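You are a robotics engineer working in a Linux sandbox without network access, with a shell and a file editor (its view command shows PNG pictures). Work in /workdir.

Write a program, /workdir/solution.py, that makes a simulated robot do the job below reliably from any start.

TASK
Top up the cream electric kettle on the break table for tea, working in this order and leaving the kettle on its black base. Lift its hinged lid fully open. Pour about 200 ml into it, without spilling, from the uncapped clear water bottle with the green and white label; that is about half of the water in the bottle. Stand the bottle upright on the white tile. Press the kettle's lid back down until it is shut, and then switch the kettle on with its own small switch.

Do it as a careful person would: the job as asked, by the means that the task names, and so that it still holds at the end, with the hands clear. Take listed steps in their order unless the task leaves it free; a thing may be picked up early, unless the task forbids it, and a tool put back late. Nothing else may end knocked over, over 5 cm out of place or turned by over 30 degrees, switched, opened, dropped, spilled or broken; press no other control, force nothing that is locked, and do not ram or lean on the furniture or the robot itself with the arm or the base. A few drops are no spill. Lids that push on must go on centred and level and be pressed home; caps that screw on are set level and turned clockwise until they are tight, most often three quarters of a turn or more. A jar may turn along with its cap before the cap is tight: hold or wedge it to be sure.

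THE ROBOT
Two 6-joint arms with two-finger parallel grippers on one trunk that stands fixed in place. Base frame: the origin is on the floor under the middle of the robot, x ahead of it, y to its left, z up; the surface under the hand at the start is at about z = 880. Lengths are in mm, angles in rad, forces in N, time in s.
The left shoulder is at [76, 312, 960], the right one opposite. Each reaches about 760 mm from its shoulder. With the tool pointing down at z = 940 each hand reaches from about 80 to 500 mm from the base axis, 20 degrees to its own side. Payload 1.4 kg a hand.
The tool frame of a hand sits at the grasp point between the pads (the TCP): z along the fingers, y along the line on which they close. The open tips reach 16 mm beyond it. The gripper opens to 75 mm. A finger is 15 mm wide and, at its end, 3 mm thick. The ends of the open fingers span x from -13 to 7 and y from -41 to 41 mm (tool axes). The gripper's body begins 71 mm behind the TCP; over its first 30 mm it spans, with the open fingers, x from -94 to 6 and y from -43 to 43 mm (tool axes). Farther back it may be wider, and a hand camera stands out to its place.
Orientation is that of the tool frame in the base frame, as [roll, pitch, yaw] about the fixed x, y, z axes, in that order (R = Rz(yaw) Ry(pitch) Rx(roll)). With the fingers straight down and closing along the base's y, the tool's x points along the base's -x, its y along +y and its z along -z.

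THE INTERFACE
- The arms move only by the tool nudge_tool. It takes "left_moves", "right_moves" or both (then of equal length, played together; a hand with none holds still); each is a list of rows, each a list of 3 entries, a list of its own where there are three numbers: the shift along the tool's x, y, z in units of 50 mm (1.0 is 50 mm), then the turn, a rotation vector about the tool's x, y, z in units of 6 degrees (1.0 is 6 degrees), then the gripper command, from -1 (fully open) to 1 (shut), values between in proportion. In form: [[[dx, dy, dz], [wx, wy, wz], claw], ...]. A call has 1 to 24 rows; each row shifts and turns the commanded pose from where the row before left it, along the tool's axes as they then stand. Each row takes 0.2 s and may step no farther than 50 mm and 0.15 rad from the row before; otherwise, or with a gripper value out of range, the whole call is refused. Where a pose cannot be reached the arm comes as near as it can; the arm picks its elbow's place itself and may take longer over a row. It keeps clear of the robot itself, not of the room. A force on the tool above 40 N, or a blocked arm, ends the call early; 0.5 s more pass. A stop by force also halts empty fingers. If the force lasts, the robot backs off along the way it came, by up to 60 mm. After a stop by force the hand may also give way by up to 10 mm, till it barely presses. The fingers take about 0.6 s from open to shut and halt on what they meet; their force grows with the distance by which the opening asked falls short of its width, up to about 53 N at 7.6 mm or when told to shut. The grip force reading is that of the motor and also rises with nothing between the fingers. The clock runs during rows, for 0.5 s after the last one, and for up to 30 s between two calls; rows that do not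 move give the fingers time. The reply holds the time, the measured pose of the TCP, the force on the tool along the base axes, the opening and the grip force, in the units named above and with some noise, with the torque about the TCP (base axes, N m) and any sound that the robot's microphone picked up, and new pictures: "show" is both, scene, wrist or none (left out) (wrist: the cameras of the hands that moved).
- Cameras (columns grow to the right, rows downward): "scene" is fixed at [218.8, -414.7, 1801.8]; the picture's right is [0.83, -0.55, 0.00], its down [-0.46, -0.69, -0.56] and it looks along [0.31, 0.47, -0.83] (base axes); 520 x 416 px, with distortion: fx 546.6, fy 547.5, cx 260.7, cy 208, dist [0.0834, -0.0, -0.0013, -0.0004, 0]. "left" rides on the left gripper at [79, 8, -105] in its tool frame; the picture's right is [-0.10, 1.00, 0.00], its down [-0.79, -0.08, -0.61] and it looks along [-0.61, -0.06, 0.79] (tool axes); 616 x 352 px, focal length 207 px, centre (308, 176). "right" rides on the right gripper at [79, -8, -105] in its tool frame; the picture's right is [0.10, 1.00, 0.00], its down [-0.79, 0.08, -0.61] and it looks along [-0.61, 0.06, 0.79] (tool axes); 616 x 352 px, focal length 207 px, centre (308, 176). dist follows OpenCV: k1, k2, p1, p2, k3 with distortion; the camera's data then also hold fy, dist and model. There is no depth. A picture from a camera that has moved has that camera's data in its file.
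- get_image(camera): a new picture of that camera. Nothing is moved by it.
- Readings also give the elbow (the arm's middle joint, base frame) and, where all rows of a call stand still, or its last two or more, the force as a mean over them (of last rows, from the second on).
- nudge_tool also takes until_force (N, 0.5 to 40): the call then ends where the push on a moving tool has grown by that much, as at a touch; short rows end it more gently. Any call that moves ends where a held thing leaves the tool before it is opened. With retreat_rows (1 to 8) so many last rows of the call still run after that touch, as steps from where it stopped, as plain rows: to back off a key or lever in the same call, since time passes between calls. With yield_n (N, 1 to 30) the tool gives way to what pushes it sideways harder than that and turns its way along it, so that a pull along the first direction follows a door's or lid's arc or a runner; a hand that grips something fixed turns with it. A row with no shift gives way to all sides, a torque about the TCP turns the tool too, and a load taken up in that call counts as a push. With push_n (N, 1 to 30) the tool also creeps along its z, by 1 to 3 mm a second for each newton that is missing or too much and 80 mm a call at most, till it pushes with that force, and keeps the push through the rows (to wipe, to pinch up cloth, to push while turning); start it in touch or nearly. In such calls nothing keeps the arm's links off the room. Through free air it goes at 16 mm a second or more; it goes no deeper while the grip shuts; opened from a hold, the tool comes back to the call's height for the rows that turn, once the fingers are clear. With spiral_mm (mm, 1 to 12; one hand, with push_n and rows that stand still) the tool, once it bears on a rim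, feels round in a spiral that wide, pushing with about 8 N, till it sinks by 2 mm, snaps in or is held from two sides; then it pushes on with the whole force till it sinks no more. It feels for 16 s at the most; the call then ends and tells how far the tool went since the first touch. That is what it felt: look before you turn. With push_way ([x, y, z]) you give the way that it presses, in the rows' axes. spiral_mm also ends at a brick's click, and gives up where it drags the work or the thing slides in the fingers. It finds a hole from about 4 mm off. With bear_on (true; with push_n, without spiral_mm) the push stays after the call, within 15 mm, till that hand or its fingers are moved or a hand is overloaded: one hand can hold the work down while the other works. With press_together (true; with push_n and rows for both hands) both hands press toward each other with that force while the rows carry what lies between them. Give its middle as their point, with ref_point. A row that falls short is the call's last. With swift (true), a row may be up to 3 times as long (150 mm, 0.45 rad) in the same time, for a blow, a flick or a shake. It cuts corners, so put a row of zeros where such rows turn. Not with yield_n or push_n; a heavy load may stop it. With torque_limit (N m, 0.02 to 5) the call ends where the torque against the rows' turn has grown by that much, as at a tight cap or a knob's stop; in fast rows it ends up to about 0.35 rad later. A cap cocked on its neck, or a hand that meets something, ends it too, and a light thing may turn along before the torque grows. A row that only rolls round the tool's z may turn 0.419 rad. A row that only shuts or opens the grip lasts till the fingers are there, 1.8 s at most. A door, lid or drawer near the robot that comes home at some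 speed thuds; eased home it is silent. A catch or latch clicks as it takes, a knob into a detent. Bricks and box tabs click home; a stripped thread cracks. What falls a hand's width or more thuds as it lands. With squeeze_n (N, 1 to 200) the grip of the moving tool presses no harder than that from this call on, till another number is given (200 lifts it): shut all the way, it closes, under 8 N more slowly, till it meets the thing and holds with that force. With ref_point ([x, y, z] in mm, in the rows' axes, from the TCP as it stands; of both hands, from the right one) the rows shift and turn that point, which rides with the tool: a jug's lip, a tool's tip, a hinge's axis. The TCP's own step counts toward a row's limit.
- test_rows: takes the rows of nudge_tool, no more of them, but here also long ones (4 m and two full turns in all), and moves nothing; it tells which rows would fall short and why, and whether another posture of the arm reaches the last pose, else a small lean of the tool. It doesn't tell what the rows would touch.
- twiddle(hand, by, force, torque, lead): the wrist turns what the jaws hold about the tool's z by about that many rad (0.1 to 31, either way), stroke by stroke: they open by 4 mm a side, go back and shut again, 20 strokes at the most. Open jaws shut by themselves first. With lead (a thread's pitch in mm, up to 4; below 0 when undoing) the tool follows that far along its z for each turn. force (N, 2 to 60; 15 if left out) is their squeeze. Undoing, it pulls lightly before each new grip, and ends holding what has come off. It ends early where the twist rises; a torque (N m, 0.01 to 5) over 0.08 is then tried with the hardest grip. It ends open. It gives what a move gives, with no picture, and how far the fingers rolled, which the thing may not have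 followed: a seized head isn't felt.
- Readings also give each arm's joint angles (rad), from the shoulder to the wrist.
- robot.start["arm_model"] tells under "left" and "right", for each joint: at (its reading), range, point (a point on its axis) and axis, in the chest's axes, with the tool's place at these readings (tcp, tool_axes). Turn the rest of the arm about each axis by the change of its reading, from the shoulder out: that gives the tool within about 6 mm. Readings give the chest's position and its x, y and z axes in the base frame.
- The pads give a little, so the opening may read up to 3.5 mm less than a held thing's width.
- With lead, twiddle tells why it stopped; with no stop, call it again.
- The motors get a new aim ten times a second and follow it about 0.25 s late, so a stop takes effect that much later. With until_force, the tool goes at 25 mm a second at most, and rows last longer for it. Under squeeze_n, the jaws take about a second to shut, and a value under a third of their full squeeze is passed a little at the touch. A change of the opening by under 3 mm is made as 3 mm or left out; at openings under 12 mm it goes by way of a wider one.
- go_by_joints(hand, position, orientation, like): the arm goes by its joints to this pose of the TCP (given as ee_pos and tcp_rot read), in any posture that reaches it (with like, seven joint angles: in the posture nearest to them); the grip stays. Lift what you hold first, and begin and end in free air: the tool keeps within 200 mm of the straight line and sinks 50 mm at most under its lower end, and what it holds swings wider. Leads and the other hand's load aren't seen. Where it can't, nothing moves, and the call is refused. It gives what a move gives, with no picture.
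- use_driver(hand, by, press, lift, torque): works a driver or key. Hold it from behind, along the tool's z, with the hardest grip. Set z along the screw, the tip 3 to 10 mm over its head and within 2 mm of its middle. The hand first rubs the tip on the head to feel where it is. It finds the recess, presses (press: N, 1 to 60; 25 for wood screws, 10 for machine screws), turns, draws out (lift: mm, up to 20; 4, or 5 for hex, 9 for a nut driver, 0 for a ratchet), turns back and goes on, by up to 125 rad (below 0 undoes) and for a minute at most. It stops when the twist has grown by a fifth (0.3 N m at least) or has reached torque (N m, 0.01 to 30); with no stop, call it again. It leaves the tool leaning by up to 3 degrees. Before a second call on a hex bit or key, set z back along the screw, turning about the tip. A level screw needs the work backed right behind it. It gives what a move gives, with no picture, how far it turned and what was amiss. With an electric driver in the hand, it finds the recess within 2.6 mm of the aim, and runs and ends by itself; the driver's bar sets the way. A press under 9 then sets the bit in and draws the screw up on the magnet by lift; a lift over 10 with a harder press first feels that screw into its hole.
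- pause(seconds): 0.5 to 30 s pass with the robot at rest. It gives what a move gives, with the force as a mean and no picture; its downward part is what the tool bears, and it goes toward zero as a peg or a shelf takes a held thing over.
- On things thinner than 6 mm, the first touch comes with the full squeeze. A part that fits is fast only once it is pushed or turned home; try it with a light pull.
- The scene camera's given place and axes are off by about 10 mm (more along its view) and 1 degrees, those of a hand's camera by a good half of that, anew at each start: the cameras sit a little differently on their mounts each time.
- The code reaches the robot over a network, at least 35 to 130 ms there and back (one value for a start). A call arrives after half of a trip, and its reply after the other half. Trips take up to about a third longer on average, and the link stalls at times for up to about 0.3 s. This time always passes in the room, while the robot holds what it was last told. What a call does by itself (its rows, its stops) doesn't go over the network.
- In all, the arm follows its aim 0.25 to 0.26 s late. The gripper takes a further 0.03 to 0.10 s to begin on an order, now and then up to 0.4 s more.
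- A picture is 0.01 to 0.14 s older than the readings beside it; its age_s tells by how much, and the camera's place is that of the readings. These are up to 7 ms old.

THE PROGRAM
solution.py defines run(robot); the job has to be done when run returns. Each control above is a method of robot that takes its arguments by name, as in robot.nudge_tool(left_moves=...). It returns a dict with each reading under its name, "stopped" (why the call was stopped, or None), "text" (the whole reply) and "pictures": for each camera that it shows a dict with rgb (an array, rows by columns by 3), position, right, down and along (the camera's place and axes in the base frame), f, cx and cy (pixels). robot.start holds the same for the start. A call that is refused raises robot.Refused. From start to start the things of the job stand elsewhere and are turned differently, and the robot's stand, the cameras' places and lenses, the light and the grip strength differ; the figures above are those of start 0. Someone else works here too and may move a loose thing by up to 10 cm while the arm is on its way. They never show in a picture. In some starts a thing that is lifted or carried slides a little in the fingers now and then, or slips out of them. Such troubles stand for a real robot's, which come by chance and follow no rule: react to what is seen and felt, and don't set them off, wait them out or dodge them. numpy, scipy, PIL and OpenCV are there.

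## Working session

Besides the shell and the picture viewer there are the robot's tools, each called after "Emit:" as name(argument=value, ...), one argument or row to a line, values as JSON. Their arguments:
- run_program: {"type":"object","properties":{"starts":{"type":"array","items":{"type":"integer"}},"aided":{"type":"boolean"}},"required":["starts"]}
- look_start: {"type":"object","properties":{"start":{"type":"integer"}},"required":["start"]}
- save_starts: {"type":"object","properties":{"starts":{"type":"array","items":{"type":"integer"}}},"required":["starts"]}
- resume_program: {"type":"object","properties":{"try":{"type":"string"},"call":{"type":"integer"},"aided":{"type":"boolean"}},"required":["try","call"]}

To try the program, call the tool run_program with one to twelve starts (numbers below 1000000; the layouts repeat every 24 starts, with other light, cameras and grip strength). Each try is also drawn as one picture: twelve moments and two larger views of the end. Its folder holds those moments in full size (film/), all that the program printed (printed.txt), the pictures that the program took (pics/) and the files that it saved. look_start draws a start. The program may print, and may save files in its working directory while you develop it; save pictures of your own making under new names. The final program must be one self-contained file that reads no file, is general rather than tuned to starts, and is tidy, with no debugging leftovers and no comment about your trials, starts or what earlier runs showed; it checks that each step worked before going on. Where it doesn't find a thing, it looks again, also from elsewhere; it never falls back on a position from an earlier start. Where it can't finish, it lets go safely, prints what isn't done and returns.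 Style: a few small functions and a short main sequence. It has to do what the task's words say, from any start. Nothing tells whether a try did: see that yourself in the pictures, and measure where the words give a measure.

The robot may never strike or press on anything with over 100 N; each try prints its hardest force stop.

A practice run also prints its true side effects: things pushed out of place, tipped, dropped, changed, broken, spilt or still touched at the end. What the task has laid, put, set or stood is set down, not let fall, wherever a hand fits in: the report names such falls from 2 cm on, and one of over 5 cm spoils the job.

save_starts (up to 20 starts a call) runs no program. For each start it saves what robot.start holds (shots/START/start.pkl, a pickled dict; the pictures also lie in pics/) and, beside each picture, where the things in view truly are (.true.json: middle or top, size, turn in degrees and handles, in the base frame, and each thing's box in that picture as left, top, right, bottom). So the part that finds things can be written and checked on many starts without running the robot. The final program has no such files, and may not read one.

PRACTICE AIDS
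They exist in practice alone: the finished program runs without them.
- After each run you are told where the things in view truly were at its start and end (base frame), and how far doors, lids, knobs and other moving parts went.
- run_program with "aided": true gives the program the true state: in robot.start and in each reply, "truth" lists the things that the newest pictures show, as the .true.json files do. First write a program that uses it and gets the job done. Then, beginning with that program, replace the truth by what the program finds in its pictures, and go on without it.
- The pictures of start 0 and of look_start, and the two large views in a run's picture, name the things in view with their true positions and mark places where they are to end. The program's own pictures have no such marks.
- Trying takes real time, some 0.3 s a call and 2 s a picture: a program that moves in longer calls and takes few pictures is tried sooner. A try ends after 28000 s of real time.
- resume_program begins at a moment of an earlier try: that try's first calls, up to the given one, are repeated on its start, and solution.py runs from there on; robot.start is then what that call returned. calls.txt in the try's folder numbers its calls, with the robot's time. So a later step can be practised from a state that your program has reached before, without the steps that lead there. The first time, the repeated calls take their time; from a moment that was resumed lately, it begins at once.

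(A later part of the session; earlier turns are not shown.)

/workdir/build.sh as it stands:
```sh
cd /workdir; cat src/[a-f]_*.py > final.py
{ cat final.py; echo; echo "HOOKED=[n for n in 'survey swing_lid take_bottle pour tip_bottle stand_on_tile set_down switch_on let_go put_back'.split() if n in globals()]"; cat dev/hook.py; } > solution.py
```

View /workdir/v/lv2.png

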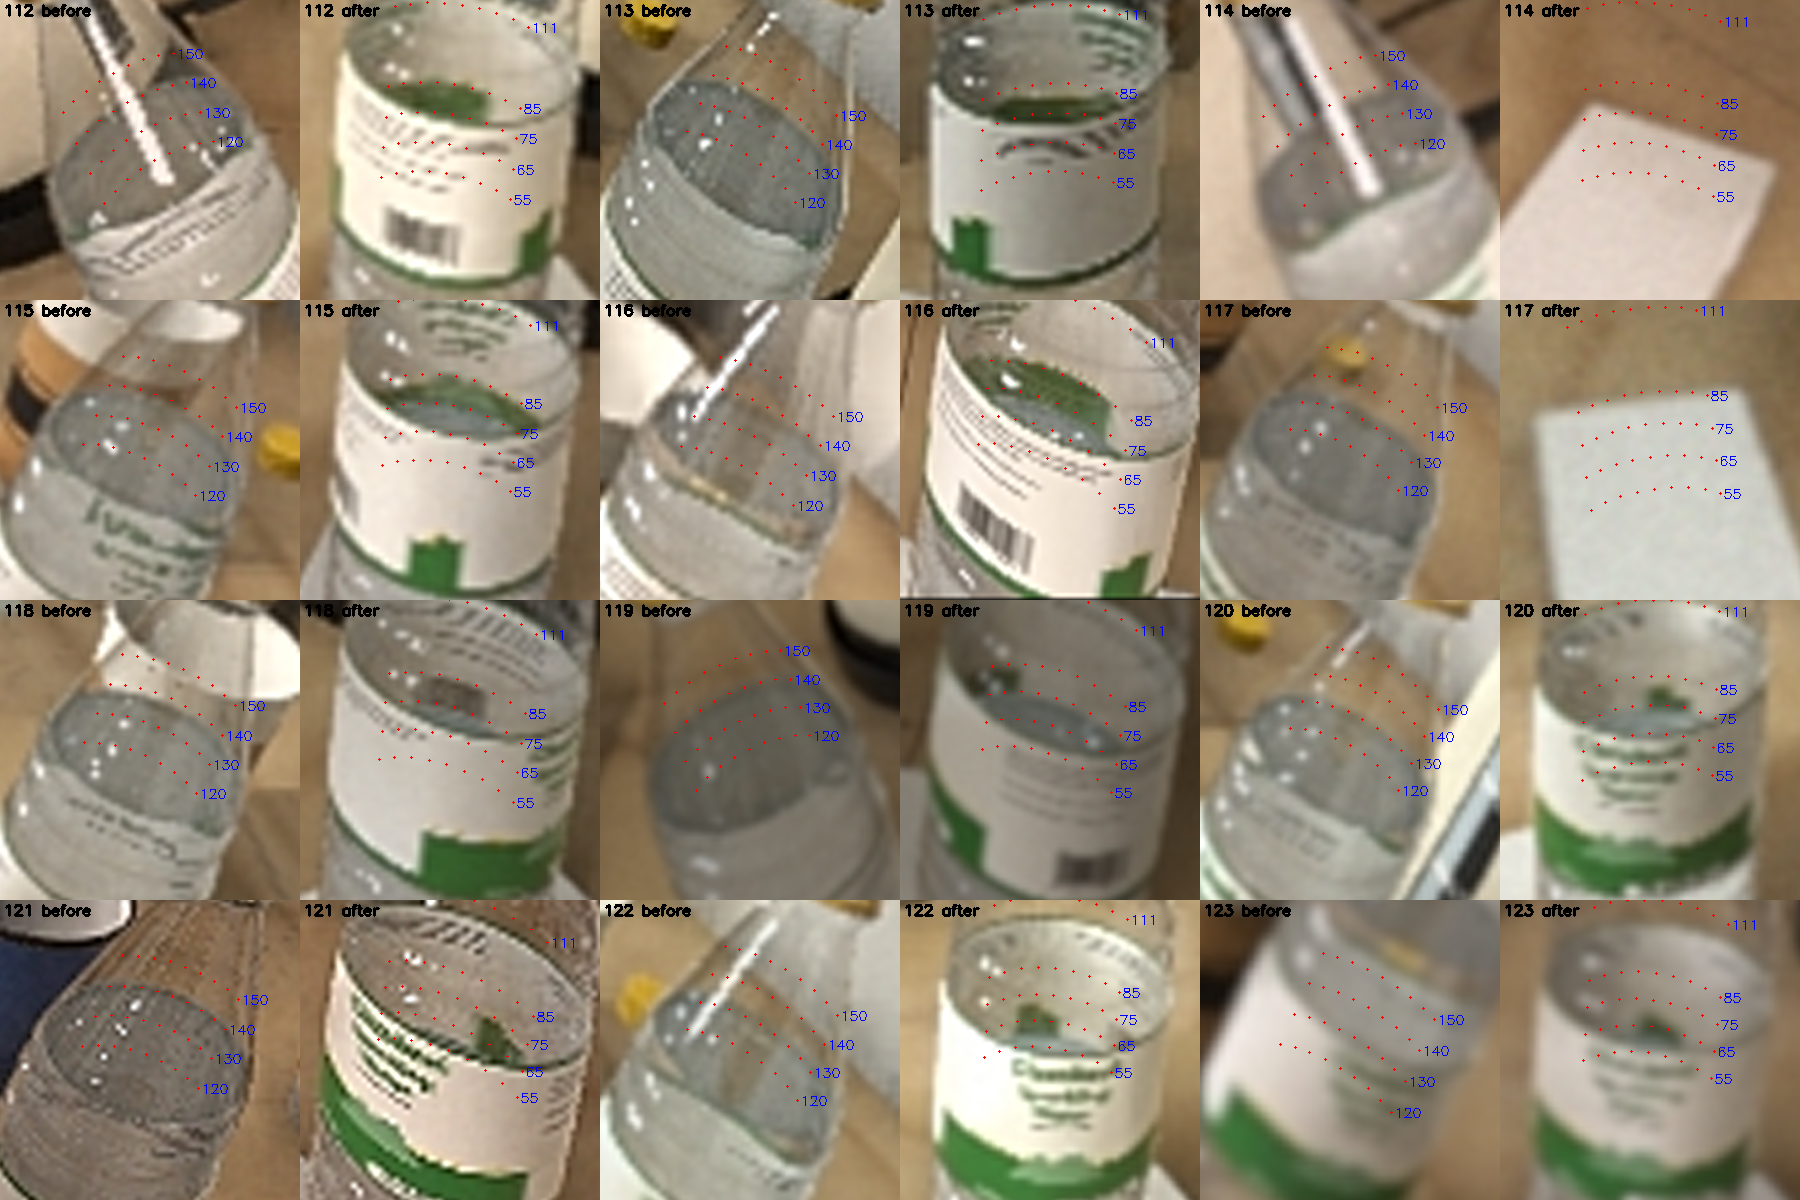

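Emit:
run_program(
  starts=[1015,20023,4801,7202,96003,2408,31337,777,54322,123456,999999,654317],
)

```text
start 1015: the program ran to its end; ended at 424 s after 325 calls; force stops 0; side effects: none; picture: runs/027_start1015/film.png
truly, at the start (base frame, mm): kettle lid middle [721.0, 45.0, 1095.0], turned to -0.0 degrees (shut 0.0, open 82.0); water bottle middle [554.0, 143.0, 986.0], turned 84.0 degrees; kettle middle [720.0, 17.0, 994.0], turned -90.0 degrees; white wall tile middle [412.0, 42.0, 884.0], turned 166.0 degrees; kettle switch middle [623.0, -8.0, 918.0], turned to 0.0 degrees (shut 0.0, open 14.0); microwave power dial middle [300.0, -574.0, 1074.0], turned to 180.0 degrees (shut 0.0, open 180.0); microwave door middle [328.0, -344.0, 1021.0], turned to 0.0 degrees (shut 0.0, open 100.0); microwave timer dial middle [300.0, -574.0, 977.0], turned to 0.0 degrees (shut 0.0, open 300.0); enamel mug middle [440.0, 520.0, 920.0], turned -120.0 degrees; enamel mug middle [440.0, 380.0, 920.0], turned -180.0 degrees; teaspoon middle [450.0, 670.0, 887.0], turned -170.0 degrees; microwave turntable middle [494.0, -353.0, 928.0], turned to 0.0 degrees (shut 0.0, open 90.0); dish towel middle [613.0, 597.0, 881.0], its own corners [[543.0, 701.0, 881.0], [537.0, 504.0, 881.0], [675.0, 496.0, 881.0], [682.0, 693.0, 881.0]], 100% lying open; paper cup middle [620.0, 300.0, 936.0], turned -180.0 degrees
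truly, at the end (base frame, mm): kettle lid middle [721.0, 39.0, 1095.0], turned to -0.0 degrees (shut 0.0, open 82.0); water bottle middle [408.0, 41.0, 994.0], turned 89.0 degrees; kettle middle [719.0, 11.0, 994.0], turned -94.0 degrees; white wall tile middle [412.0, 42.0, 884.0], turned 166.0 degrees; kettle switch middle [622.0, -6.0, 909.0], turned to 14.0 degrees (shut 0.0, open 14.0); microwave door middle [328.0, -344.0, 1021.0], turned to 0.0 degrees (shut 0.0, open 100.0); microwave turntable middle [494.0, -353.0, 928.0], turned to 0.0 degrees (shut 0.0, open 90.0); enamel mug middle [440.0, 380.0, 920.0], turned -180.0 degrees
truly, parts that move: kettle lid turns from 0 (shut) to 82 (open) degrees: -0 at the start, -0 to 82 on the way, -0 at the end; kettle switch turns from 0 (shut) to 14 (open) degrees: 0 at the start, 0 to 14 on the way, 14 at the end; microwave power dial turns from 0 (shut) to 180 (open) degrees: 180 at the start, 180 to 180 on the way, 180 at the end; microwave door turns from 0 (shut) to 100 (open) degrees: 0 at the start, 0 to 0 on the way, 0 at the end; microwave timer dial turns from 0 (shut) to 300 (open) degrees: 0 at the start, 0 to 0 on the way, 0 at the end; microwave turntable turns from 0 (shut) to 90 (open) degrees: 0 at the start, 0 to 0 on the way, 0 at the end; radio tuning knob turns from 0 (shut) to 270 (open) degrees: 0 at the start, 0 to 0 on the way, 0 at the end; radio volume knob turns from 0 (shut) to 270 (open) degrees: 0 at the start, 0 to 0 on the way, 0 at the end
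Done: about 189 ml poured, the lid is shut and the kettle is on.

start 20023: the program ran to its end; ended at 512 s after 397 calls; force stops 0; side effects: none; picture: runs/027_start20023/film.png
truly, at the start (base frame, mm): kettle lid middle [721.0, 45.0, 1095.0], turned to -0.0 degrees (shut 0.0, open 82.0); water bottle middle [554.0, 143.0, 986.0], turned 84.0 degrees; kettle middle [720.0, 17.0, 994.0], turned -90.0 degrees; white wall tile middle [412.0, 42.0, 884.0], turned 166.0 degrees; kettle switch middle [623.0, -8.0, 918.0], turned to 0.0 degrees (shut 0.0, open 14.0); microwave power dial middle [300.0, -574.0, 1074.0], turned to 180.0 degrees (shut 0.0, open 180.0); microwave door middle [328.0, -344.0, 1021.0], turned to 0.0 degrees (shut 0.0, open 100.0); microwave timer dial middle [300.0, -574.0, 977.0], turned to 0.0 degrees (shut 0.0, open 300.0); enamel mug middle [440.0, 520.0, 920.0], turned -120.0 degrees; enamel mug middle [440.0, 380.0, 920.0], turned -180.0 degrees; teaspoon middle [450.0, 670.0, 887.0], turned -170.0 degrees; microwave turntable middle [494.0, -353.0, 928.0], turned to 0.0 degrees (shut 0.0, open 90.0); dish towel middle [613.0, 597.0, 881.0], its own corners [[543.0, 701.0, 881.0], [537.0, 504.0, 881.0], [675.0, 496.0, 881.0], [682.0, 693.0, 881.0]], 100% lying open; paper cup middle [620.0, 300.0, 936.0], turned -180.0 degrees
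truly, at the end (base frame, mm): kettle lid middle [721.0, 39.0, 1095.0], turned to -0.0 degrees (shut 0.0, open 82.0); water bottle middle [419.0, 48.0, 994.0], turned 94.0 degrees; kettle middle [719.0, 11.0, 994.0], turned -93.0 degrees; white wall tile middle [412.0, 42.0, 884.0], turned 166.0 degrees; kettle switch middle [622.0, -7.0, 909.0], turned to 14.0 degrees (shut 0.0, open 14.0); microwave door middle [328.0, -344.0, 1021.0], turned to 0.0 degrees (shut 0.0, open 100.0); microwave turntable middle [494.0, -353.0, 928.0], turned to 0.0 degrees (shut 0.0, open 90.0); enamel mug middle [440.0, 380.0, 920.0], turned -180.0 degrees; microwave power dial middle [300.0, -574.0, 1074.0], turned to 180.0 degrees (shut 0.0, open 180.0)
truly, parts that move: kettle lid turns from 0 (shut) to 82 (open) degrees: -0 at the start, -0 to 82 on the way, -0 at the end; kettle switch turns from 0 (shut) to 14 (open) degrees: 0 at the start, 0 to 14 on the way, 14 at the end; microwave power dial turns from 0 (shut) to 180 (open) degrees: 180 at the start, 180 to 180 on the way, 180 at the end; microwave door turns from 0 (shut) to 100 (open) degrees: 0 at the start, 0 to 0 on the way, 0 at the end; microwave timer dial turns from 0 (shut) to 300 (open) degrees: 0 at the start, 0 to 0 on the way, 0 at the end; microwave turntable turns from 0 (shut) to 90 (open) degrees: 0 at the start, 0 to 0 on the way, 0 at the end; radio tuning knob turns from 0 (shut) to 270 (open) degrees: 0 at the start, 0 to 0 on the way, 0 at the end; radio volume knob turns from 0 (shut) to 270 (open) degrees: 0 at the start, 0 to 0 on the way, 0 at the end
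Done: about 190 ml poured, the lid is shut and the kettle is on.

start 4801: the program ran to its end; ended at 441 s after 357 calls; force stops 0; side effects: none; picture: runs/027_start4801/film.png
truly, at the start (base frame, mm): kettle lid middle [771.0, -205.0, 1095.0], turned to -0.0 degrees (shut 0.0, open 82.0); water bottle middle [456.0, -51.0, 986.0], turned -117.0 degrees; kettle middle [770.0, -233.0, 994.0], turned -90.0 degrees; white wall tile middle [461.0, -257.0, 884.0], turned -107.0 degrees; kettle switch middle [673.0, -258.0, 918.0], turned to 0.0 degrees (shut 0.0, open 14.0); enamel mug middle [490.0, 270.0, 920.0], turned -120.0 degrees; enamel mug middle [490.0, 130.0, 920.0], turned -180.0 degrees; microwave door middle [378.0, -594.0, 1021.0], turned to 0.0 degrees (shut 0.0, open 100.0); dish towel middle [663.0, 347.0, 881.0], its own corners [[593.0, 451.0, 881.0], [587.0, 254.0, 881.0], [725.0, 246.0, 881.0], [732.0, 443.0, 881.0]], 100% lying open; ham sandwich middle [650.0, 480.0, 898.0]; paper cup middle [670.0, 50.0, 936.0], turned -180.0 degrees
truly, at the end (base frame, mm): kettle lid middle [772.0, -206.0, 1095.0], turned to -0.0 degrees (shut 0.0, open 82.0); water bottle middle [462.0, -257.0, 994.0], turned -132.0 degrees; kettle middle [771.0, -234.0, 994.0], turned -90.0 degrees; white wall tile middle [461.0, -257.0, 884.0], turned -107.0 degrees; kettle switch middle [676.0, -257.0, 909.0], turned to 14.0 degrees (shut 0.0, open 14.0); enamel mug middle [490.0, 130.0, 920.0], turned -180.0 degrees; enamel mug middle [490.0, 270.0, 920.0], turned -120.0 degrees; teaspoon middle [500.0, 420.0, 887.0], turned -170.0 degrees
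truly, parts that move: kettle lid turns from 0 (shut) to 82 (open) degrees: -0 at the start, -0 to 82 on the way, -0 at the end; kettle switch turns from 0 (shut) to 14 (open) degrees: 0 at the start, 0 to 14 on the way, 14 at the end; microwave door turns from 0 (shut) to 100 (open) degrees: 0 at the start, 0 to 0 on the way, 0 at the end; radio tuning knob turns from 0 (shut) to 270 (open) degrees: 0 at the start, 0 to 0 on the way, 0 at the end; radio volume knob turns from 0 (shut) to 270 (open) degrees: 0 at the start, 0 to 0 on the way, 0 at the end
Done: about 213 ml poured, the lid is shut and the kettle is on.

start 7202: the program ran to its end; ended at 376 s after 307 calls; force stops 0; side effects: none; picture: runs/027_start7202/film.png
truly, at the start (base frame, mm): kettle lid middle [771.0, -205.0, 1095.0], turned to -0.0 degrees (shut 0.0, open 82.0); water bottle middle [623.0, -99.0, 986.0], turned -51.0 degrees; kettle middle [770.0, -233.0, 994.0], turned -90.0 degrees; white wall tile middle [456.0, -112.0, 884.0], turned -39.0 degrees; kettle switch middle [673.0, -258.0, 918.0], turned to 0.0 degrees (shut 0.0, open 14.0); enamel mug middle [490.0, 270.0, 920.0], turned -120.0 degrees; teaspoon middle [500.0, 420.0, 887.0], turned -170.0 degrees; enamel mug middle [490.0, 130.0, 920.0], turned -180.0 degrees; microwave door middle [378.0, -594.0, 1021.0], turned to 0.0 degrees (shut 0.0, open 100.0); dish towel middle [663.0, 347.0, 881.0], its own corners [[593.0, 451.0, 881.0], [587.0, 254.0, 881.0], [725.0, 246.0, 881.0], [732.0, 443.0, 881.0]], 100% lying open; ham sandwich middle [650.0, 480.0, 898.0]; paper cup middle [670.0, 50.0, 936.0], turned -180.0 degrees
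truly, at the end (base frame, mm): kettle lid middle [771.0, -205.0, 1095.0], turned to -0.0 degrees (shut 0.0, open 82.0); water bottle middle [453.0, -114.0, 994.0], turned -62.0 degrees; kettle middle [771.0, -233.0, 994.0], turned -90.0 degrees; white wall tile middle [456.0, -112.0, 884.0], turned -39.0 degrees; kettle switch middle [675.0, -257.0, 909.0], turned to 14.0 degrees (shut 0.0, open 14.0); enamel mug middle [490.0, 130.0, 920.0], turned -180.0 degrees; enamel mug middle [490.0, 270.0, 920.0], turned -120.0 degrees; teaspoon middle [500.0, 420.0, 887.0], turned -170.0 degrees
truly, parts that move: kettle lid turns from 0 (shut) to 82 (open) degrees: -0 at the start, -0 to 82 on the way, -0 at the end; kettle switch turns from 0 (shut) to 14 (open) degrees: 0 at the start, 0 to 14 on the way, 14 at the end; microwave door turns from 0 (shut) to 100 (open) degrees: 0 at the start, 0 to 0 on the way, 0 at the end; radio tuning knob turns from 0 (shut) to 270 (open) degrees: 0 at the start, 0 to 0 on the way, 0 at the end; radio volume knob turns from 0 (shut) to 270 (open) degrees: 0 at the start, 0 to 0 on the way, 0 at the end
Done: about 189 ml poured, the lid is shut and the kettle is on.

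start 96003: the program ran to its end; ended at 384 s after 306 calls; force stops 0; side effects: none; picture: runs/027_start96003/film.png
truly, at the start (base frame, mm): kettle lid middle [771.0, -205.0, 1095.0], turned to -0.0 degrees (shut 0.0, open 82.0); water bottle middle [646.0, -54.0, 986.0], turned -36.0 degrees; kettle middle [770.0, -233.0, 994.0], turned -90.0 degrees; white wall tile middle [489.0, -120.0, 884.0], turned 138.0 degrees; kettle switch middle [673.0, -258.0, 918.0], turned to 0.0 degrees (shut 0.0, open 14.0); enamel mug middle [490.0, 270.0, 920.0], turned -120.0 degrees; teaspoon middle [500.0, 420.0, 887.0], turned -170.0 degrees; enamel mug middle [490.0, 130.0, 920.0], turned -180.0 degrees; microwave door middle [378.0, -594.0, 1021.0], turned to 0.0 degrees (shut 0.0, open 100.0); dish towel middle [663.0, 347.0, 881.0], its own corners [[593.0, 451.0, 881.0], [587.0, 254.0, 881.0], [725.0, 246.0, 881.0], [732.0, 443.0, 881.0]], 100% lying open; microwave turntable middle [544.0, -603.0, 928.0], turned to 0.0 degrees (shut 0.0, open 90.0); ham sandwich middle [650.0, 480.0, 898.0]; paper cup middle [670.0, 50.0, 936.0], turned -180.0 degrees
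truly, at the end (base frame, mm): kettle lid middle [771.0, -205.0, 1095.0], turned to -0.0 degrees (shut 0.0, open 82.0); water bottle middle [485.0, -123.0, 994.0], turned -79.0 degrees; kettle middle [770.0, -233.0, 994.0], turned -90.0 degrees; white wall tile middle [489.0, -120.0, 884.0], turned 138.0 degrees; kettle switch middle [675.0, -256.0, 909.0], turned to 14.0 degrees (shut 0.0, open 14.0); enamel mug middle [490.0, 130.0, 920.0], turned -180.0 degrees; enamel mug middle [490.0, 270.0, 920.0], turned -120.0 degrees; teaspoon middle [500.0, 420.0, 887.0], turned -170.0 degrees
truly, parts that move: kettle lid turns from 0 (shut) to 82 (open) degrees: -0 at the start, -0 to 82 on the way, -0 at the end; kettle switch turns from 0 (shut) to 14 (open) degrees: 0 at the start, 0 to 14 on the way, 14 at the end; microwave door turns from 0 (shut) to 100 (open) degrees: 0 at the start, 0 to 0 on the way, 0 at the end; microwave turntable turns from 0 (shut) to 90 (open) degrees: 0 at the start, 0 to 0 on the way, 0 at the end; radio tuning knob turns from 0 (shut) to 270 (open) degrees: 0 at the start, 0 to 0 on the way, 0 at the end; radio volume knob turns from 0 (shut) to 270 (open) degrees: 0 at the start, 0 to 0 on the way, 0 at the end
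Done: about 206 ml poured, the lid is shut and the kettle is on.

start 2408: the program ran to its end; ended at 387 s after 310 calls; force stops 0; side effects: none; picture: runs/027_start2408/film.png
truly, at the start (base frame, mm): kettle lid middle [771.0, -205.0, 1095.0], turned to -0.0 degrees (shut 0.0, open 82.0); water bottle middle [581.0, -63.0, 986.0], turned -71.0 degrees; kettle middle [770.0, -233.0, 994.0], turned -90.0 degrees; white wall tile middle [443.0, -101.0, 884.0], turned 72.0 degrees; kettle switch middle [673.0, -258.0, 918.0], turned to 0.0 degrees (shut 0.0, open 14.0); enamel mug middle [490.0, 270.0, 920.0], turned -120.0 degrees; teaspoon middle [500.0, 420.0, 887.0], turned -170.0 degrees; enamel mug middle [490.0, 130.0, 920.0], turned -180.0 degrees; microwave door middle [378.0, -594.0, 1021.0], turned to 0.0 degrees (shut 0.0, open 100.0); dish towel middle [663.0, 347.0, 881.0], its own corners [[593.0, 451.0, 881.0], [587.0, 254.0, 881.0], [725.0, 246.0, 881.0], [732.0, 443.0, 881.0]], 100% lying open; ham sandwich middle [650.0, 480.0, 898.0]; paper cup middle [670.0, 50.0, 936.0], turned -180.0 degrees
truly, at the end (base frame, mm): kettle lid middle [771.0, -206.0, 1095.0], turned to -0.0 degrees (shut 0.0, open 82.0); water bottle middle [443.0, -107.0, 994.0], turned -88.0 degrees; kettle middle [770.0, -234.0, 994.0], turned -90.0 degrees; white wall tile middle [443.0, -101.0, 884.0], turned 72.0 degrees; kettle switch middle [675.0, -257.0, 908.0], turned to 14.0 degrees (shut 0.0, open 14.0); enamel mug middle [490.0, 130.0, 920.0], turned -180.0 degrees; enamel mug middle [490.0, 270.0, 920.0], turned -120.0 degrees; teaspoon middle [500.0, 420.0, 887.0], turned -170.0 degrees
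truly, parts that move: kettle lid turns from 0 (shut) to 82 (open) degrees: -0 at the start, -0 to 82 on the way, -0 at the end; kettle switch turns from 0 (shut) to 14 (open) degrees: 0 at the start, 0 to 14 on the way, 14 at the end; microwave door turns from 0 (shut) to 100 (open) degrees: 0 at the start, 0 to 0 on the way, 0 at the end; radio tuning knob turns from 0 (shut) to 270 (open) degrees: 0 at the start, 0 to 0 on the way, 0 at the end; radio volume knob turns from 0 (shut) to 270 (open) degrees: 0 at the start, 0 to 0 on the way, 0 at the end
Done: about 226 ml poured, the lid is shut and the kettle is on.

start 31337: the program ran to its end; ended at 373 s after 304 calls; force stops 0; side effects: none; picture: runs/027_start31337/film.png
truly, at the start (base frame, mm): kettle lid middle [721.0, -205.0, 1095.0], turned to -0.0 degrees (shut 0.0, open 82.0); water bottle middle [559.0, -134.0, 986.0], turned 65.0 degrees; kettle middle [720.0, -233.0, 994.0], turned -90.0 degrees; white wall tile middle [447.0, -28.0, 884.0], turned -73.0 degrees; kettle switch middle [623.0, -258.0, 918.0], turned to 0.0 degrees (shut 0.0, open 14.0); teaspoon middle [450.0, 420.0, 887.0], turned -170.0 degrees; kettle base middle [720.0, -202.0, 891.0], turned -90.0 degrees; enamel mug middle [440.0, 270.0, 920.0], turned -120.0 degrees; microwave cord middle [785.0, -430.0, 909.0]; paper cup middle [620.0, 50.0, 936.0], turned -180.0 degrees; ham sandwich middle [600.0, 480.0, 898.0]; microwave plug middle [878.0, -380.0, 1050.0], turned -90.0 degrees; enamel mug middle [440.0, 130.0, 920.0], turned -180.0 degrees; dish towel middle [613.0, 347.0, 881.0], its own corners [[543.0, 451.0, 881.0], [537.0, 254.0, 881.0], [675.0, 246.0, 881.0], [682.0, 443.0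, 881.0]], 100% lying open
truly, at the end (base frame, mm): kettle lid middle [722.0, -206.0, 1095.0], turned to -0.0 degrees (shut 0.0, open 82.0); water bottle middle [449.0, -32.0, 994.0], turned 83.0 degrees; kettle middle [722.0, -234.0, 994.0], turned -89.0 degrees; white wall tile middle [447.0, -28.0, 884.0], turned -73.0 degrees; kettle switch middle [626.0, -259.0, 909.0], turned to 14.0 degrees (shut 0.0, open 14.0); enamel mug middle [440.0, 130.0, 920.0], turned -180.0 degrees; enamel mug middle [440.0, 270.0, 920.0], turned -120.0 degrees; teaspoon middle [450.0, 420.0, 887.0], turned -170.0 degrees; paper cup middle [620.0, 50.0, 936.0], turned -180.0 degrees
truly, parts that move: kettle lid turns from 0 (shut) to 82 (open) degrees: -0 at the start, -0 to 82 on the way, -0 at the end; kettle switch turns from 0 (shut) to 14 (open) degrees: 0 at the start, 0 to 14 on the way, 14 at the end; microwave door turns from 0 (shut) to 100 (open) degrees: 0 at the start, 0 to 0 on the way, 0 at the end; radio tuning knob turns from 0 (shut) to 270 (open) degrees: 0 at the start, 0 to 0 on the way, 0 at the end; radio volume knob turns from 0 (shut) to 270 (open) degrees: 0 at the start, 0 to 0 on the way, 0 at the end
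Done: about 211 ml poured, the lid is shut and the kettle is on.

start 777: the program ran to its end; ended at 418 s after 313 calls; force stops 0; side effects: none; picture: runs/027_start777/film.png
truly, at the start (base frame, mm): kettle lid middle [721.0, -255.0, 1095.0], turned to -0.0 degrees (shut 0.0, open 82.0); water bottle middle [461.0, -18.0, 986.0], turned -83.0 degrees; kettle middle [720.0, -283.0, 994.0], turned -90.0 degrees; white wall tile middle [399.0, -158.0, 884.0], turned 39.0 degrees; kettle switch middle [623.0, -308.0, 918.0], turned to 0.0 degrees (shut 0.0, open 14.0); teaspoon middle [450.0, 370.0, 887.0], turned -170.0 degrees; kettle base middle [720.0, -252.0, 891.0], turned -90.0 degrees; enamel mug middle [440.0, 220.0, 920.0], turned -120.0 degrees; paper cup middle [620.0, 0.0, 936.0], turned -180.0 degrees; microwave cord middle [785.0, -480.0, 909.0]; microwave door middle [328.0, -644.0, 1021.0], turned to 0.0 degrees (shut 0.0, open 100.0); ham sandwich middle [600.0, 430.0, 898.0]; kettle cord middle [849.0, -194.0, 919.0]; microwave plug middle [878.0, -430.0, 1050.0], turned -90.0 degrees; enamel mug middle [440.0, 80.0, 920.0], turned -180.0 degrees; kettle plug middle [878.0, -160.0, 1050.0], turned -90.0 degrees
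truly, at the end (base frame, mm): kettle lid middle [721.0, -256.0, 1095.0], turned to -0.0 degrees (shut 0.0, open 82.0); water bottle middle [403.0, -159.0, 994.0], turned -160.0 degrees; kettle middle [720.0, -284.0, 994.0], turned -90.0 degrees; white wall tile middle [399.0, -158.0, 884.0], turned 39.0 degrees; kettle switch middle [625.0, -307.0, 908.0], turned to 14.0 degrees (shut 0.0, open 14.0); enamel mug middle [440.0, 220.0, 920.0], turned -120.0 degrees; enamel mug middle [440.0, 80.0, 920.0], turned -180.0 degrees; teaspoon middle [450.0, 370.0, 887.0], turned -170.0 degrees
truly, parts that move: kettle lid turns from 0 (shut) to 82 (open) degrees: -0 at the start, -0 to 82 on the way, -0 at the end; kettle switch turns from 0 (shut) to 14 (open) degrees: 0 at the start, 0 to 14 on the way, 14 at the end; microwave door turns from 0 (shut) to 100 (open) degrees: 0 at the start, 0 to 0 on the way, 0 at the end; radio tuning knob turns from 0 (shut) to 270 (open) degrees: 0 at the start, 0 to 0 on the way, 0 at the end; radio volume knob turns from 0 (shut) to 270 (open) degrees: 0 at the start, 0 to 0 on the way, 0 at the end
Done: about 189 ml poured, the lid is shut and the kettle is on.

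start 54322: the program ran to its end; ended at 404 s after 309 calls; force stops 0; side effects: none; picture: runs/027_start54322/film.png
truly, at the start (base frame, mm): kettle lid middle [721.0, -155.0, 1095.0], turned to -0.0 degrees (shut 0.0, open 82.0); water bottle middle [567.0, 1.0, 986.0], turned -67.0 degrees; kettle middle [720.0, -183.0, 994.0], turned -90.0 degrees; white wall tile middle [522.0, -161.0, 884.0], turned -113.0 degrees; kettle switch middle [623.0, -208.0, 918.0], turned to 0.0 degrees (shut 0.0, open 14.0); teaspoon middle [450.0, 470.0, 887.0], turned -170.0 degrees; enamel mug middle [440.0, 320.0, 920.0], turned -120.0 degrees; microwave door middle [328.0, -544.0, 1021.0], turned to 0.0 degrees (shut 0.0, open 100.0); kettle base middle [720.0, -152.0, 891.0], turned -90.0 degrees; microwave cord middle [785.0, -380.0, 909.0]; enamel mug middle [440.0, 180.0, 920.0], turned -180.0 degrees; microwave plug middle [878.0, -330.0, 1050.0], turned -90.0 degrees; ham sandwich middle [600.0, 530.0, 898.0]; dish towel middle [613.0, 397.0, 881.0], its own corners [[543.0, 501.0, 881.0], [537.0, 304.0, 881.0], [675.0, 296.0, 881.0], [682.0, 493.0, 881.0]], 100% lying open; kettle cord middle [849.0, -94.0, 919.0]; paper cup middle [620.0, 100.0, 936.0], turned -180.0 degrees
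truly, at the end (base frame, mm): kettle lid middle [722.0, -156.0, 1095.0], turned to -0.0 degrees (shut 0.0, open 82.0); water bottle middle [519.0, -163.0, 994.0], turned -90.0 degrees; kettle middle [721.0, -184.0, 994.0], turned -90.0 degrees; white wall tile middle [522.0, -161.0, 884.0], turned -113.0 degrees; kettle switch middle [626.0, -208.0, 909.0], turned to 14.0 degrees (shut 0.0, open 14.0); enamel mug middle [440.0, 180.0, 920.0], turned -180.0 degrees; enamel mug middle [440.0, 320.0, 920.0], turned -120.0 degrees; microwave door middle [328.0, -544.0, 1021.0], turned to 0.0 degrees (shut 0.0, open 100.0); paper cup middle [620.0, 100.0, 936.0], turned -180.0 degrees
truly, parts that move: kettle lid turns from 0 (shut) to 82 (open) degrees: -0 at the start, -0 to 82 on the way, -0 at the end; kettle switch turns from 0 (shut) to 14 (open) degrees: 0 at the start, 0 to 14 on the way, 14 at the end; microwave door turns from 0 (shut) to 100 (open) degrees: 0 at the start, 0 to 0 on the way, 0 at the end; radio tuning knob turns from 0 (shut) to 270 (open) degrees: 0 at the start, 0 to 0 on the way, 0 at the end; radio volume knob turns from 0 (shut) to 270 (open) degrees: 0 at the start, 0 to 0 on the way, 0 at the end
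Done: about 204 ml poured, the lid is shut and the kettle is on.

start 123456: the program ran to its end; ended at 1012 s after 937 calls; force stops 0; side effects: none; picture: runs/027_start123456/film.png
truly, at the start (base frame, mm): kettle lid middle [721.0, -105.0, 1095.0], turned to -0.0 degrees (shut 0.0, open 82.0); water bottle middle [568.0, -82.0, 986.0], turned -78.0 degrees; kettle middle [720.0, -133.0, 994.0], turned -90.0 degrees; white wall tile middle [433.0, -68.0, 884.0], turned -130.0 degrees; kettle switch middle [623.0, -158.0, 918.0], turned to 0.0 degrees (shut 0.0, open 14.0); teaspoon middle [450.0, 520.0, 887.0], turned -170.0 degrees; enamel mug middle [440.0, 370.0, 920.0], turned -120.0 degrees; microwave door middle [328.0, -494.0, 1021.0], turned to 0.0 degrees (shut 0.0, open 100.0); microwave turntable middle [494.0, -503.0, 928.0], turned to 0.0 degrees (shut 0.0, open 90.0); enamel mug middle [440.0, 230.0, 920.0], turned -180.0 degrees; kettle base middle [720.0, -102.0, 891.0], turned -90.0 degrees; dish towel middle [613.0, 447.0, 881.0], its own corners [[543.0, 551.0, 881.0], [537.0, 354.0, 881.0], [675.0, 346.0, 881.0], [682.0, 543.0, 881.0]], 100% lying open; ham sandwich middle [600.0, 580.0, 898.0]; microwave cord middle [785.0, -330.0, 909.0]
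truly, at the end (base frame, mm): kettle lid middle [722.0, -102.0, 1095.0], turned to -0.0 degrees (shut 0.0, open 82.0); water bottle middle [439.0, -72.0, 994.0], turned -71.0 degrees; kettle middle [720.0, -130.0, 994.0], turned -93.0 degrees; white wall tile middle [433.0, -68.0, 884.0], turned -130.0 degrees; kettle switch middle [623.0, -149.0, 909.0], turned to 14.0 degrees (shut 0.0, open 14.0); enamel mug middle [440.0, 230.0, 920.0], turned -180.0 degrees; microwave door middle [328.0, -494.0, 1021.0], turned to 0.0 degrees (shut 0.0, open 100.0); enamel mug middle [440.0, 370.0, 920.0], turned -120.0 degrees; paper cup middle [620.0, 150.0, 936.0], turned -180.0 degrees
truly, parts that move: kettle lid turns from 0 (shut) to 82 (open) degrees: -0 at the start, -0 to 82 on the way, -0 at the end; kettle switch turns from 0 (shut) to 14 (open) degrees: 0 at the start, 0 to 14 on the way, 14 at the end; microwave door turns from 0 (shut) to 100 (open) degrees: 0 at the start, 0 to 0 on the way, 0 at the end; microwave turntable turns from 0 (shut) to 90 (open) degrees: 0 at the start, 0 to 0 on the way, 0 at the end; radio tuning knob turns from 0 (shut) to 270 (open) degrees: 0 at the start, 0 to 0 on the way, 0 at the end; radio volume knob turns from 0 (shut) to 270 (open) degrees: 0 at the start, 0 to 0 on the way, 0 at the end
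Done: about 207 ml poured, the lid is shut and the kettle is on.

start 999999: the program ran to its end; ended at 380 s after 308 calls; force stops 0; side effects: none; picture: runs/027_start999999/film.png
truly, at the start (base frame, mm): kettle lid middle [721.0, -155.0, 1095.0], turned to -0.0 degrees (shut 0.0, open 82.0); water bottle middle [572.0, -112.0, 986.0], turned -140.0 degrees; kettle middle [720.0, -183.0, 994.0], turned -90.0 degrees; white wall tile middle [365.0, -183.0, 884.0], turned 127.0 degrees; kettle switch middle [623.0, -208.0, 918.0], turned to 0.0 degrees (shut 0.0, open 14.0); teaspoon middle [450.0, 470.0, 887.0], turned -170.0 degrees; enamel mug middle [440.0, 320.0, 920.0], turned -120.0 degrees; microwave door middle [328.0, -544.0, 1021.0], turned to 0.0 degrees (shut 0.0, open 100.0); kettle base middle [720.0, -152.0, 891.0], turned -90.0 degrees; microwave cord middle [785.0, -380.0, 909.0]; enamel mug middle [440.0, 180.0, 920.0], turned -180.0 degrees; microwave plug middle [878.0, -330.0, 1050.0], turned -90.0 degrees; ham sandwich middle [600.0, 530.0, 898.0]; dish towel middle [613.0, 397.0, 881.0], its own corners [[543.0, 501.0, 881.0], [537.0, 304.0, 881.0], [675.0, 296.0, 881.0], [682.0, 493.0, 881.0]], 100% lying open; kettle cord middle [849.0, -94.0, 919.0]; paper cup middle [620.0, 100.0, 936.0], turned -180.0 degrees
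truly, at the end (base frame, mm): kettle lid middle [722.0, -156.0, 1095.0], turned to -0.0 degrees (shut 0.0, open 82.0); water bottle middle [369.0, -187.0, 994.0], turned -142.0 degrees; kettle middle [722.0, -184.0, 994.0], turned -89.0 degrees; white wall tile middle [365.0, -183.0, 884.0], turned 127.0 degrees; kettle switch middle [626.0, -208.0, 909.0], turned to 14.0 degrees (shut 0.0, open 14.0); enamel mug middle [440.0, 180.0, 920.0], turned -180.0 degrees; enamel mug middle [440.0, 320.0, 920.0], turned -120.0 degrees; microwave door middle [328.0, -544.0, 1021.0], turned to 0.0 degrees (shut 0.0, open 100.0); paper cup middle [620.0, 100.0, 936.0], turned -180.0 degrees
truly, parts that move: kettle lid turns from 0 (shut) to 82 (open) degrees: -0 at the start, -0 to 82 on the way, -0 at the end; kettle switch turns from 0 (shut) to 14 (open) degrees: 0 at the start, 0 to 14 on the way, 14 at the end; microwave door turns from 0 (shut) to 100 (open) degrees: 0 at the start, 0 to 0 on the way, 0 at the end; radio tuning knob turns from 0 (shut) to 270 (open) degrees: 0 at the start, 0 to 0 on the way, 0 at the end; radio volume knob turns from 0 (shut) to 270 (open) degrees: 0 at the start, 0 to 0 on the way, 0 at the end
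Done: about 196 ml poured, the lid is shut and the kettle is on.

start 654317: the program ran to its end; ended at 390 s after 313 calls; force stops 0; side effects: none; picture: runs/027_start654317/film.png
truly, at the start (base frame, mm): kettle lid middle [721.0, -155.0, 1095.0], turned to -0.0 degrees (shut 0.0, open 82.0); water bottle middle [429.0, 54.0, 986.0], turned -151.0 degrees; kettle middle [720.0, -183.0, 994.0], turned -90.0 degrees; white wall tile middle [383.0, -143.0, 884.0], turned 95.0 degrees; kettle switch middle [623.0, -208.0, 918.0], turned to 0.0 degrees (shut 0.0, open 14.0); teaspoon middle [450.0, 470.0, 887.0], turned -170.0 degrees; enamel mug middle [440.0, 320.0, 920.0], turned -120.0 degrees; microwave door middle [328.0, -544.0, 1021.0], turned to 0.0 degrees (shut 0.0, open 100.0); kettle base middle [720.0, -152.0, 891.0], turned -90.0 degrees; microwave cord middle [785.0, -380.0, 909.0]; enamel mug middle [440.0, 180.0, 920.0], turned -180.0 degrees; microwave plug middle [878.0, -330.0, 1050.0], turned -90.0 degrees; ham sandwich middle [600.0, 530.0, 898.0]; dish towel middle [613.0, 397.0, 881.0], its own corners [[543.0, 501.0, 881.0], [537.0, 304.0, 881.0], [675.0, 296.0, 881.0], [682.0, 493.0, 881.0]], 100% lying open; kettle cord middle [849.0, -94.0, 919.0]; paper cup middle [620.0, 100.0, 936.0], turned -180.0 degrees
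truly, at the end (base frame, mm): kettle lid middle [722.0, -157.0, 1095.0], turned to -0.0 degrees (shut 0.0, open 82.0); water bottle middle [376.0, -148.0, 994.0], turned -169.0 degrees; kettle middle [721.0, -185.0, 994.0], turned -92.0 degrees; white wall tile middle [383.0, -143.0, 884.0], turned 95.0 degrees; kettle switch middle [625.0, -206.0, 909.0], turned to 14.0 degrees (shut 0.0, open 14.0); enamel mug middle [440.0, 180.0, 920.0], turned -180.0 degrees; enamel mug middle [440.0, 320.0, 920.0], turned -120.0 degrees; microwave door middle [328.0, -544.0, 1021.0], turned to 0.0 degrees (shut 0.0, open 100.0); paper cup middle [620.0, 100.0, 936.0], turned -180.0 degrees; teaspoon middle [450.0, 470.0, 887.0], turned -170.0 degrees
truly, parts that move: kettle lid turns from 0 (shut) to 82 (open) degrees: -0 at the start, -0 to 82 on the way, -0 at the end; kettle switch turns from 0 (shut) to 14 (open) degrees: 0 at the start, 0 to 14 on the way, 14 at the end; microwave door turns from 0 (shut) to 100 (open) degrees: 0 at the start, 0 to 0 on the way, 0 at the end; radio tuning knob turns from 0 (shut) to 270 (open) degrees: 0 at the start, 0 to 0 on the way, 0 at the end; radio volume knob turns from 0 (shut) to 270 (open) degrees: 0 at the start, 0 to 0 on the way, 0 at the end
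Done: about 205 ml poured, the lid is shut and the kettle is on.
```

```bash
cd /workdir; for r in runs/027_*; do echo $r pauses $(grep "pause" $r/calls.txt | awk '{printf "%s@%s ",$1,$2}') pics $(ls $r/pics/*.png | wc -l); done; for s in 123456 20023 4801; do echo $s; awk '{k=substr($4,1,1); if($4=="get_image")k="I"; if(k==p){n++}else{if(p)printf "%s%s ",p,(n>1?n:""); p=k;n=1}} END{print ""}' runs/027_start$s/calls.txt; done
```

```text
runs/027_start1015 pauses 137@185.0 205@241.1 pics 53
runs/027_start123456 pauses 143@197.8 212@260.3 282@323.1 323@358.1 436@476.9 504@538.4 573@600.6 587@613.7 701@732.6 769@793.9 837@855.4 pics 126
runs/027_start20023 pauses 141@196.7 210@257.6 279@317.9 pics 59
runs/027_start2408 pauses 139@181.6 211@242.5 pics 52
runs/027_start31337 pauses 134@173.8 203@230.2 pics 52
runs/027_start4801 pauses 77@129.6 184@232.2 254@290.7 pics 67
runs/027_start54322 pauses 137@185.7 206@247.1 pics 52
runs/027_start654317 pauses 142@184.8 212@243.7 pics 52
runs/027_start7202 pauses 139@175.7 208@232.0 pics 52
runs/027_start777 pauses 143@199.2 212@262.2 pics 52
runs/027_start96003 pauses 139@183.2 208@240.2 pics 52
runs/027_start999999 pauses 136@177.3 206@234.2 pics 52
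123456
n3 g n g I2 n g n g I2 n g n g I2 n g n g I2 n g n g I2 n g I n19 g I4 n I2 n g I2 n2 I2 n4 I g6 I2 g27 I2 g6 I2 g22 p g11 I2 g23 I2 g6 I2 g22 p g11 I2 g24 I2 g6 I2 g22 p g12 I2 g24 I2 p g11 n g n2 g n g2 n g n g n g I2 n g n g I6 n g I2 n2 I2 n3 I g5 I2 g27 I2 g6 I2 g19 p g11 I2 g23 I2 g6 I2 g21 p g11 I2 g24 I2 g6 I2 g21 p g11 I2 p g12 n g n2 g n g2 n g n g n g I2 n g n g I6 n g I2 n2 I2 n3 I g5 I2 g27 I2 g6 I2 g19 p g11 I2 g23 I2 g6 I2 g21 p g11 I2 g23 I2 g6 I2 g21 p g11 I2 g24 I2 g7 I2 g4 n g n2 I2 n g I2 n2 g I n14 g I2 n g I n11 I n 
20023
n3 g n g I2 n g n g I2 n g n g I2 n g n g I2 n g n g I2 n g I n17 g I4 n I2 n g I2 n4 I2 n2 I g6 I2 g28 I2 g6 I2 g21 p g11 I2 g23 I2 g6 I2 g22 p g12 I2 g23 I2 g6 I2 g21 p g12 I2 g24 I2 g9 I2 g5 n g n2 I2 n g I2 n g I n14 g n g I n13 g I2 n g I n9 I n 
4801
n3 g n g I2 n g n g I2 n g n g I2 n g n g I2 n g n g I2 n g I n14 g I4 n I2 n g I2 n2 I2 n2 I g6 I2 p g n2 g n g2 n g n g n g I2 n g n g I6 n g I2 n5 I2 n2 I g6 I2 g28 I2 g6 I2 g21 p g11 I2 g24 I2 g6 I2 g22 p g12 I2 g23 I2 g8 I2 g5 n g n2 I2 n g I2 n2 g I n15 g I2 n2 g I n9 I n2 
```

View /workdir/runs/027_start123456/film.png

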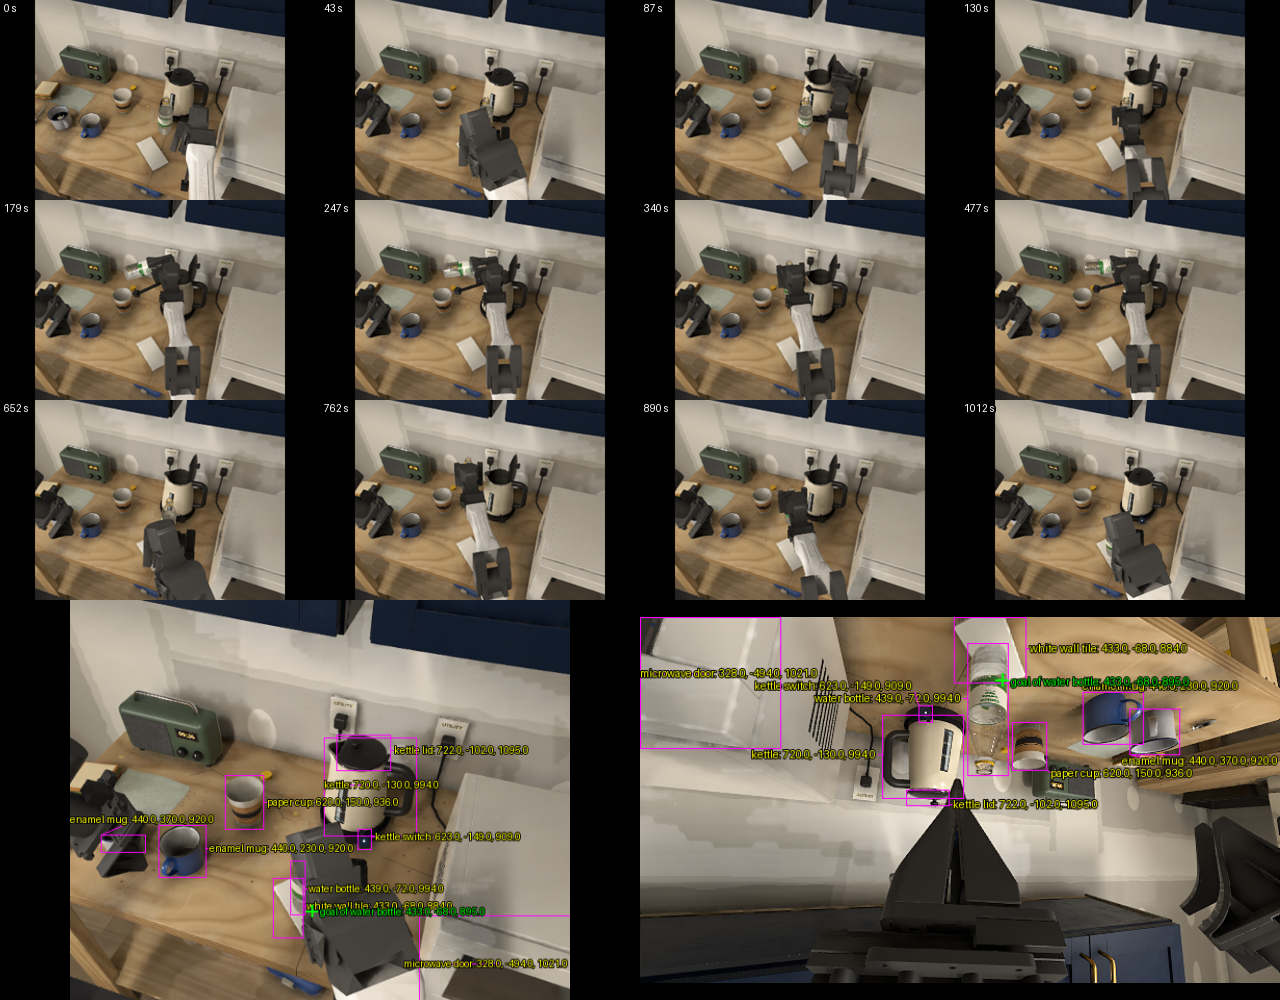

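```bash
cd /workdir; cp final.py dev/final_v024.py; sh build.sh; wc -l solution.py
```

```text
1240 solution.py
```

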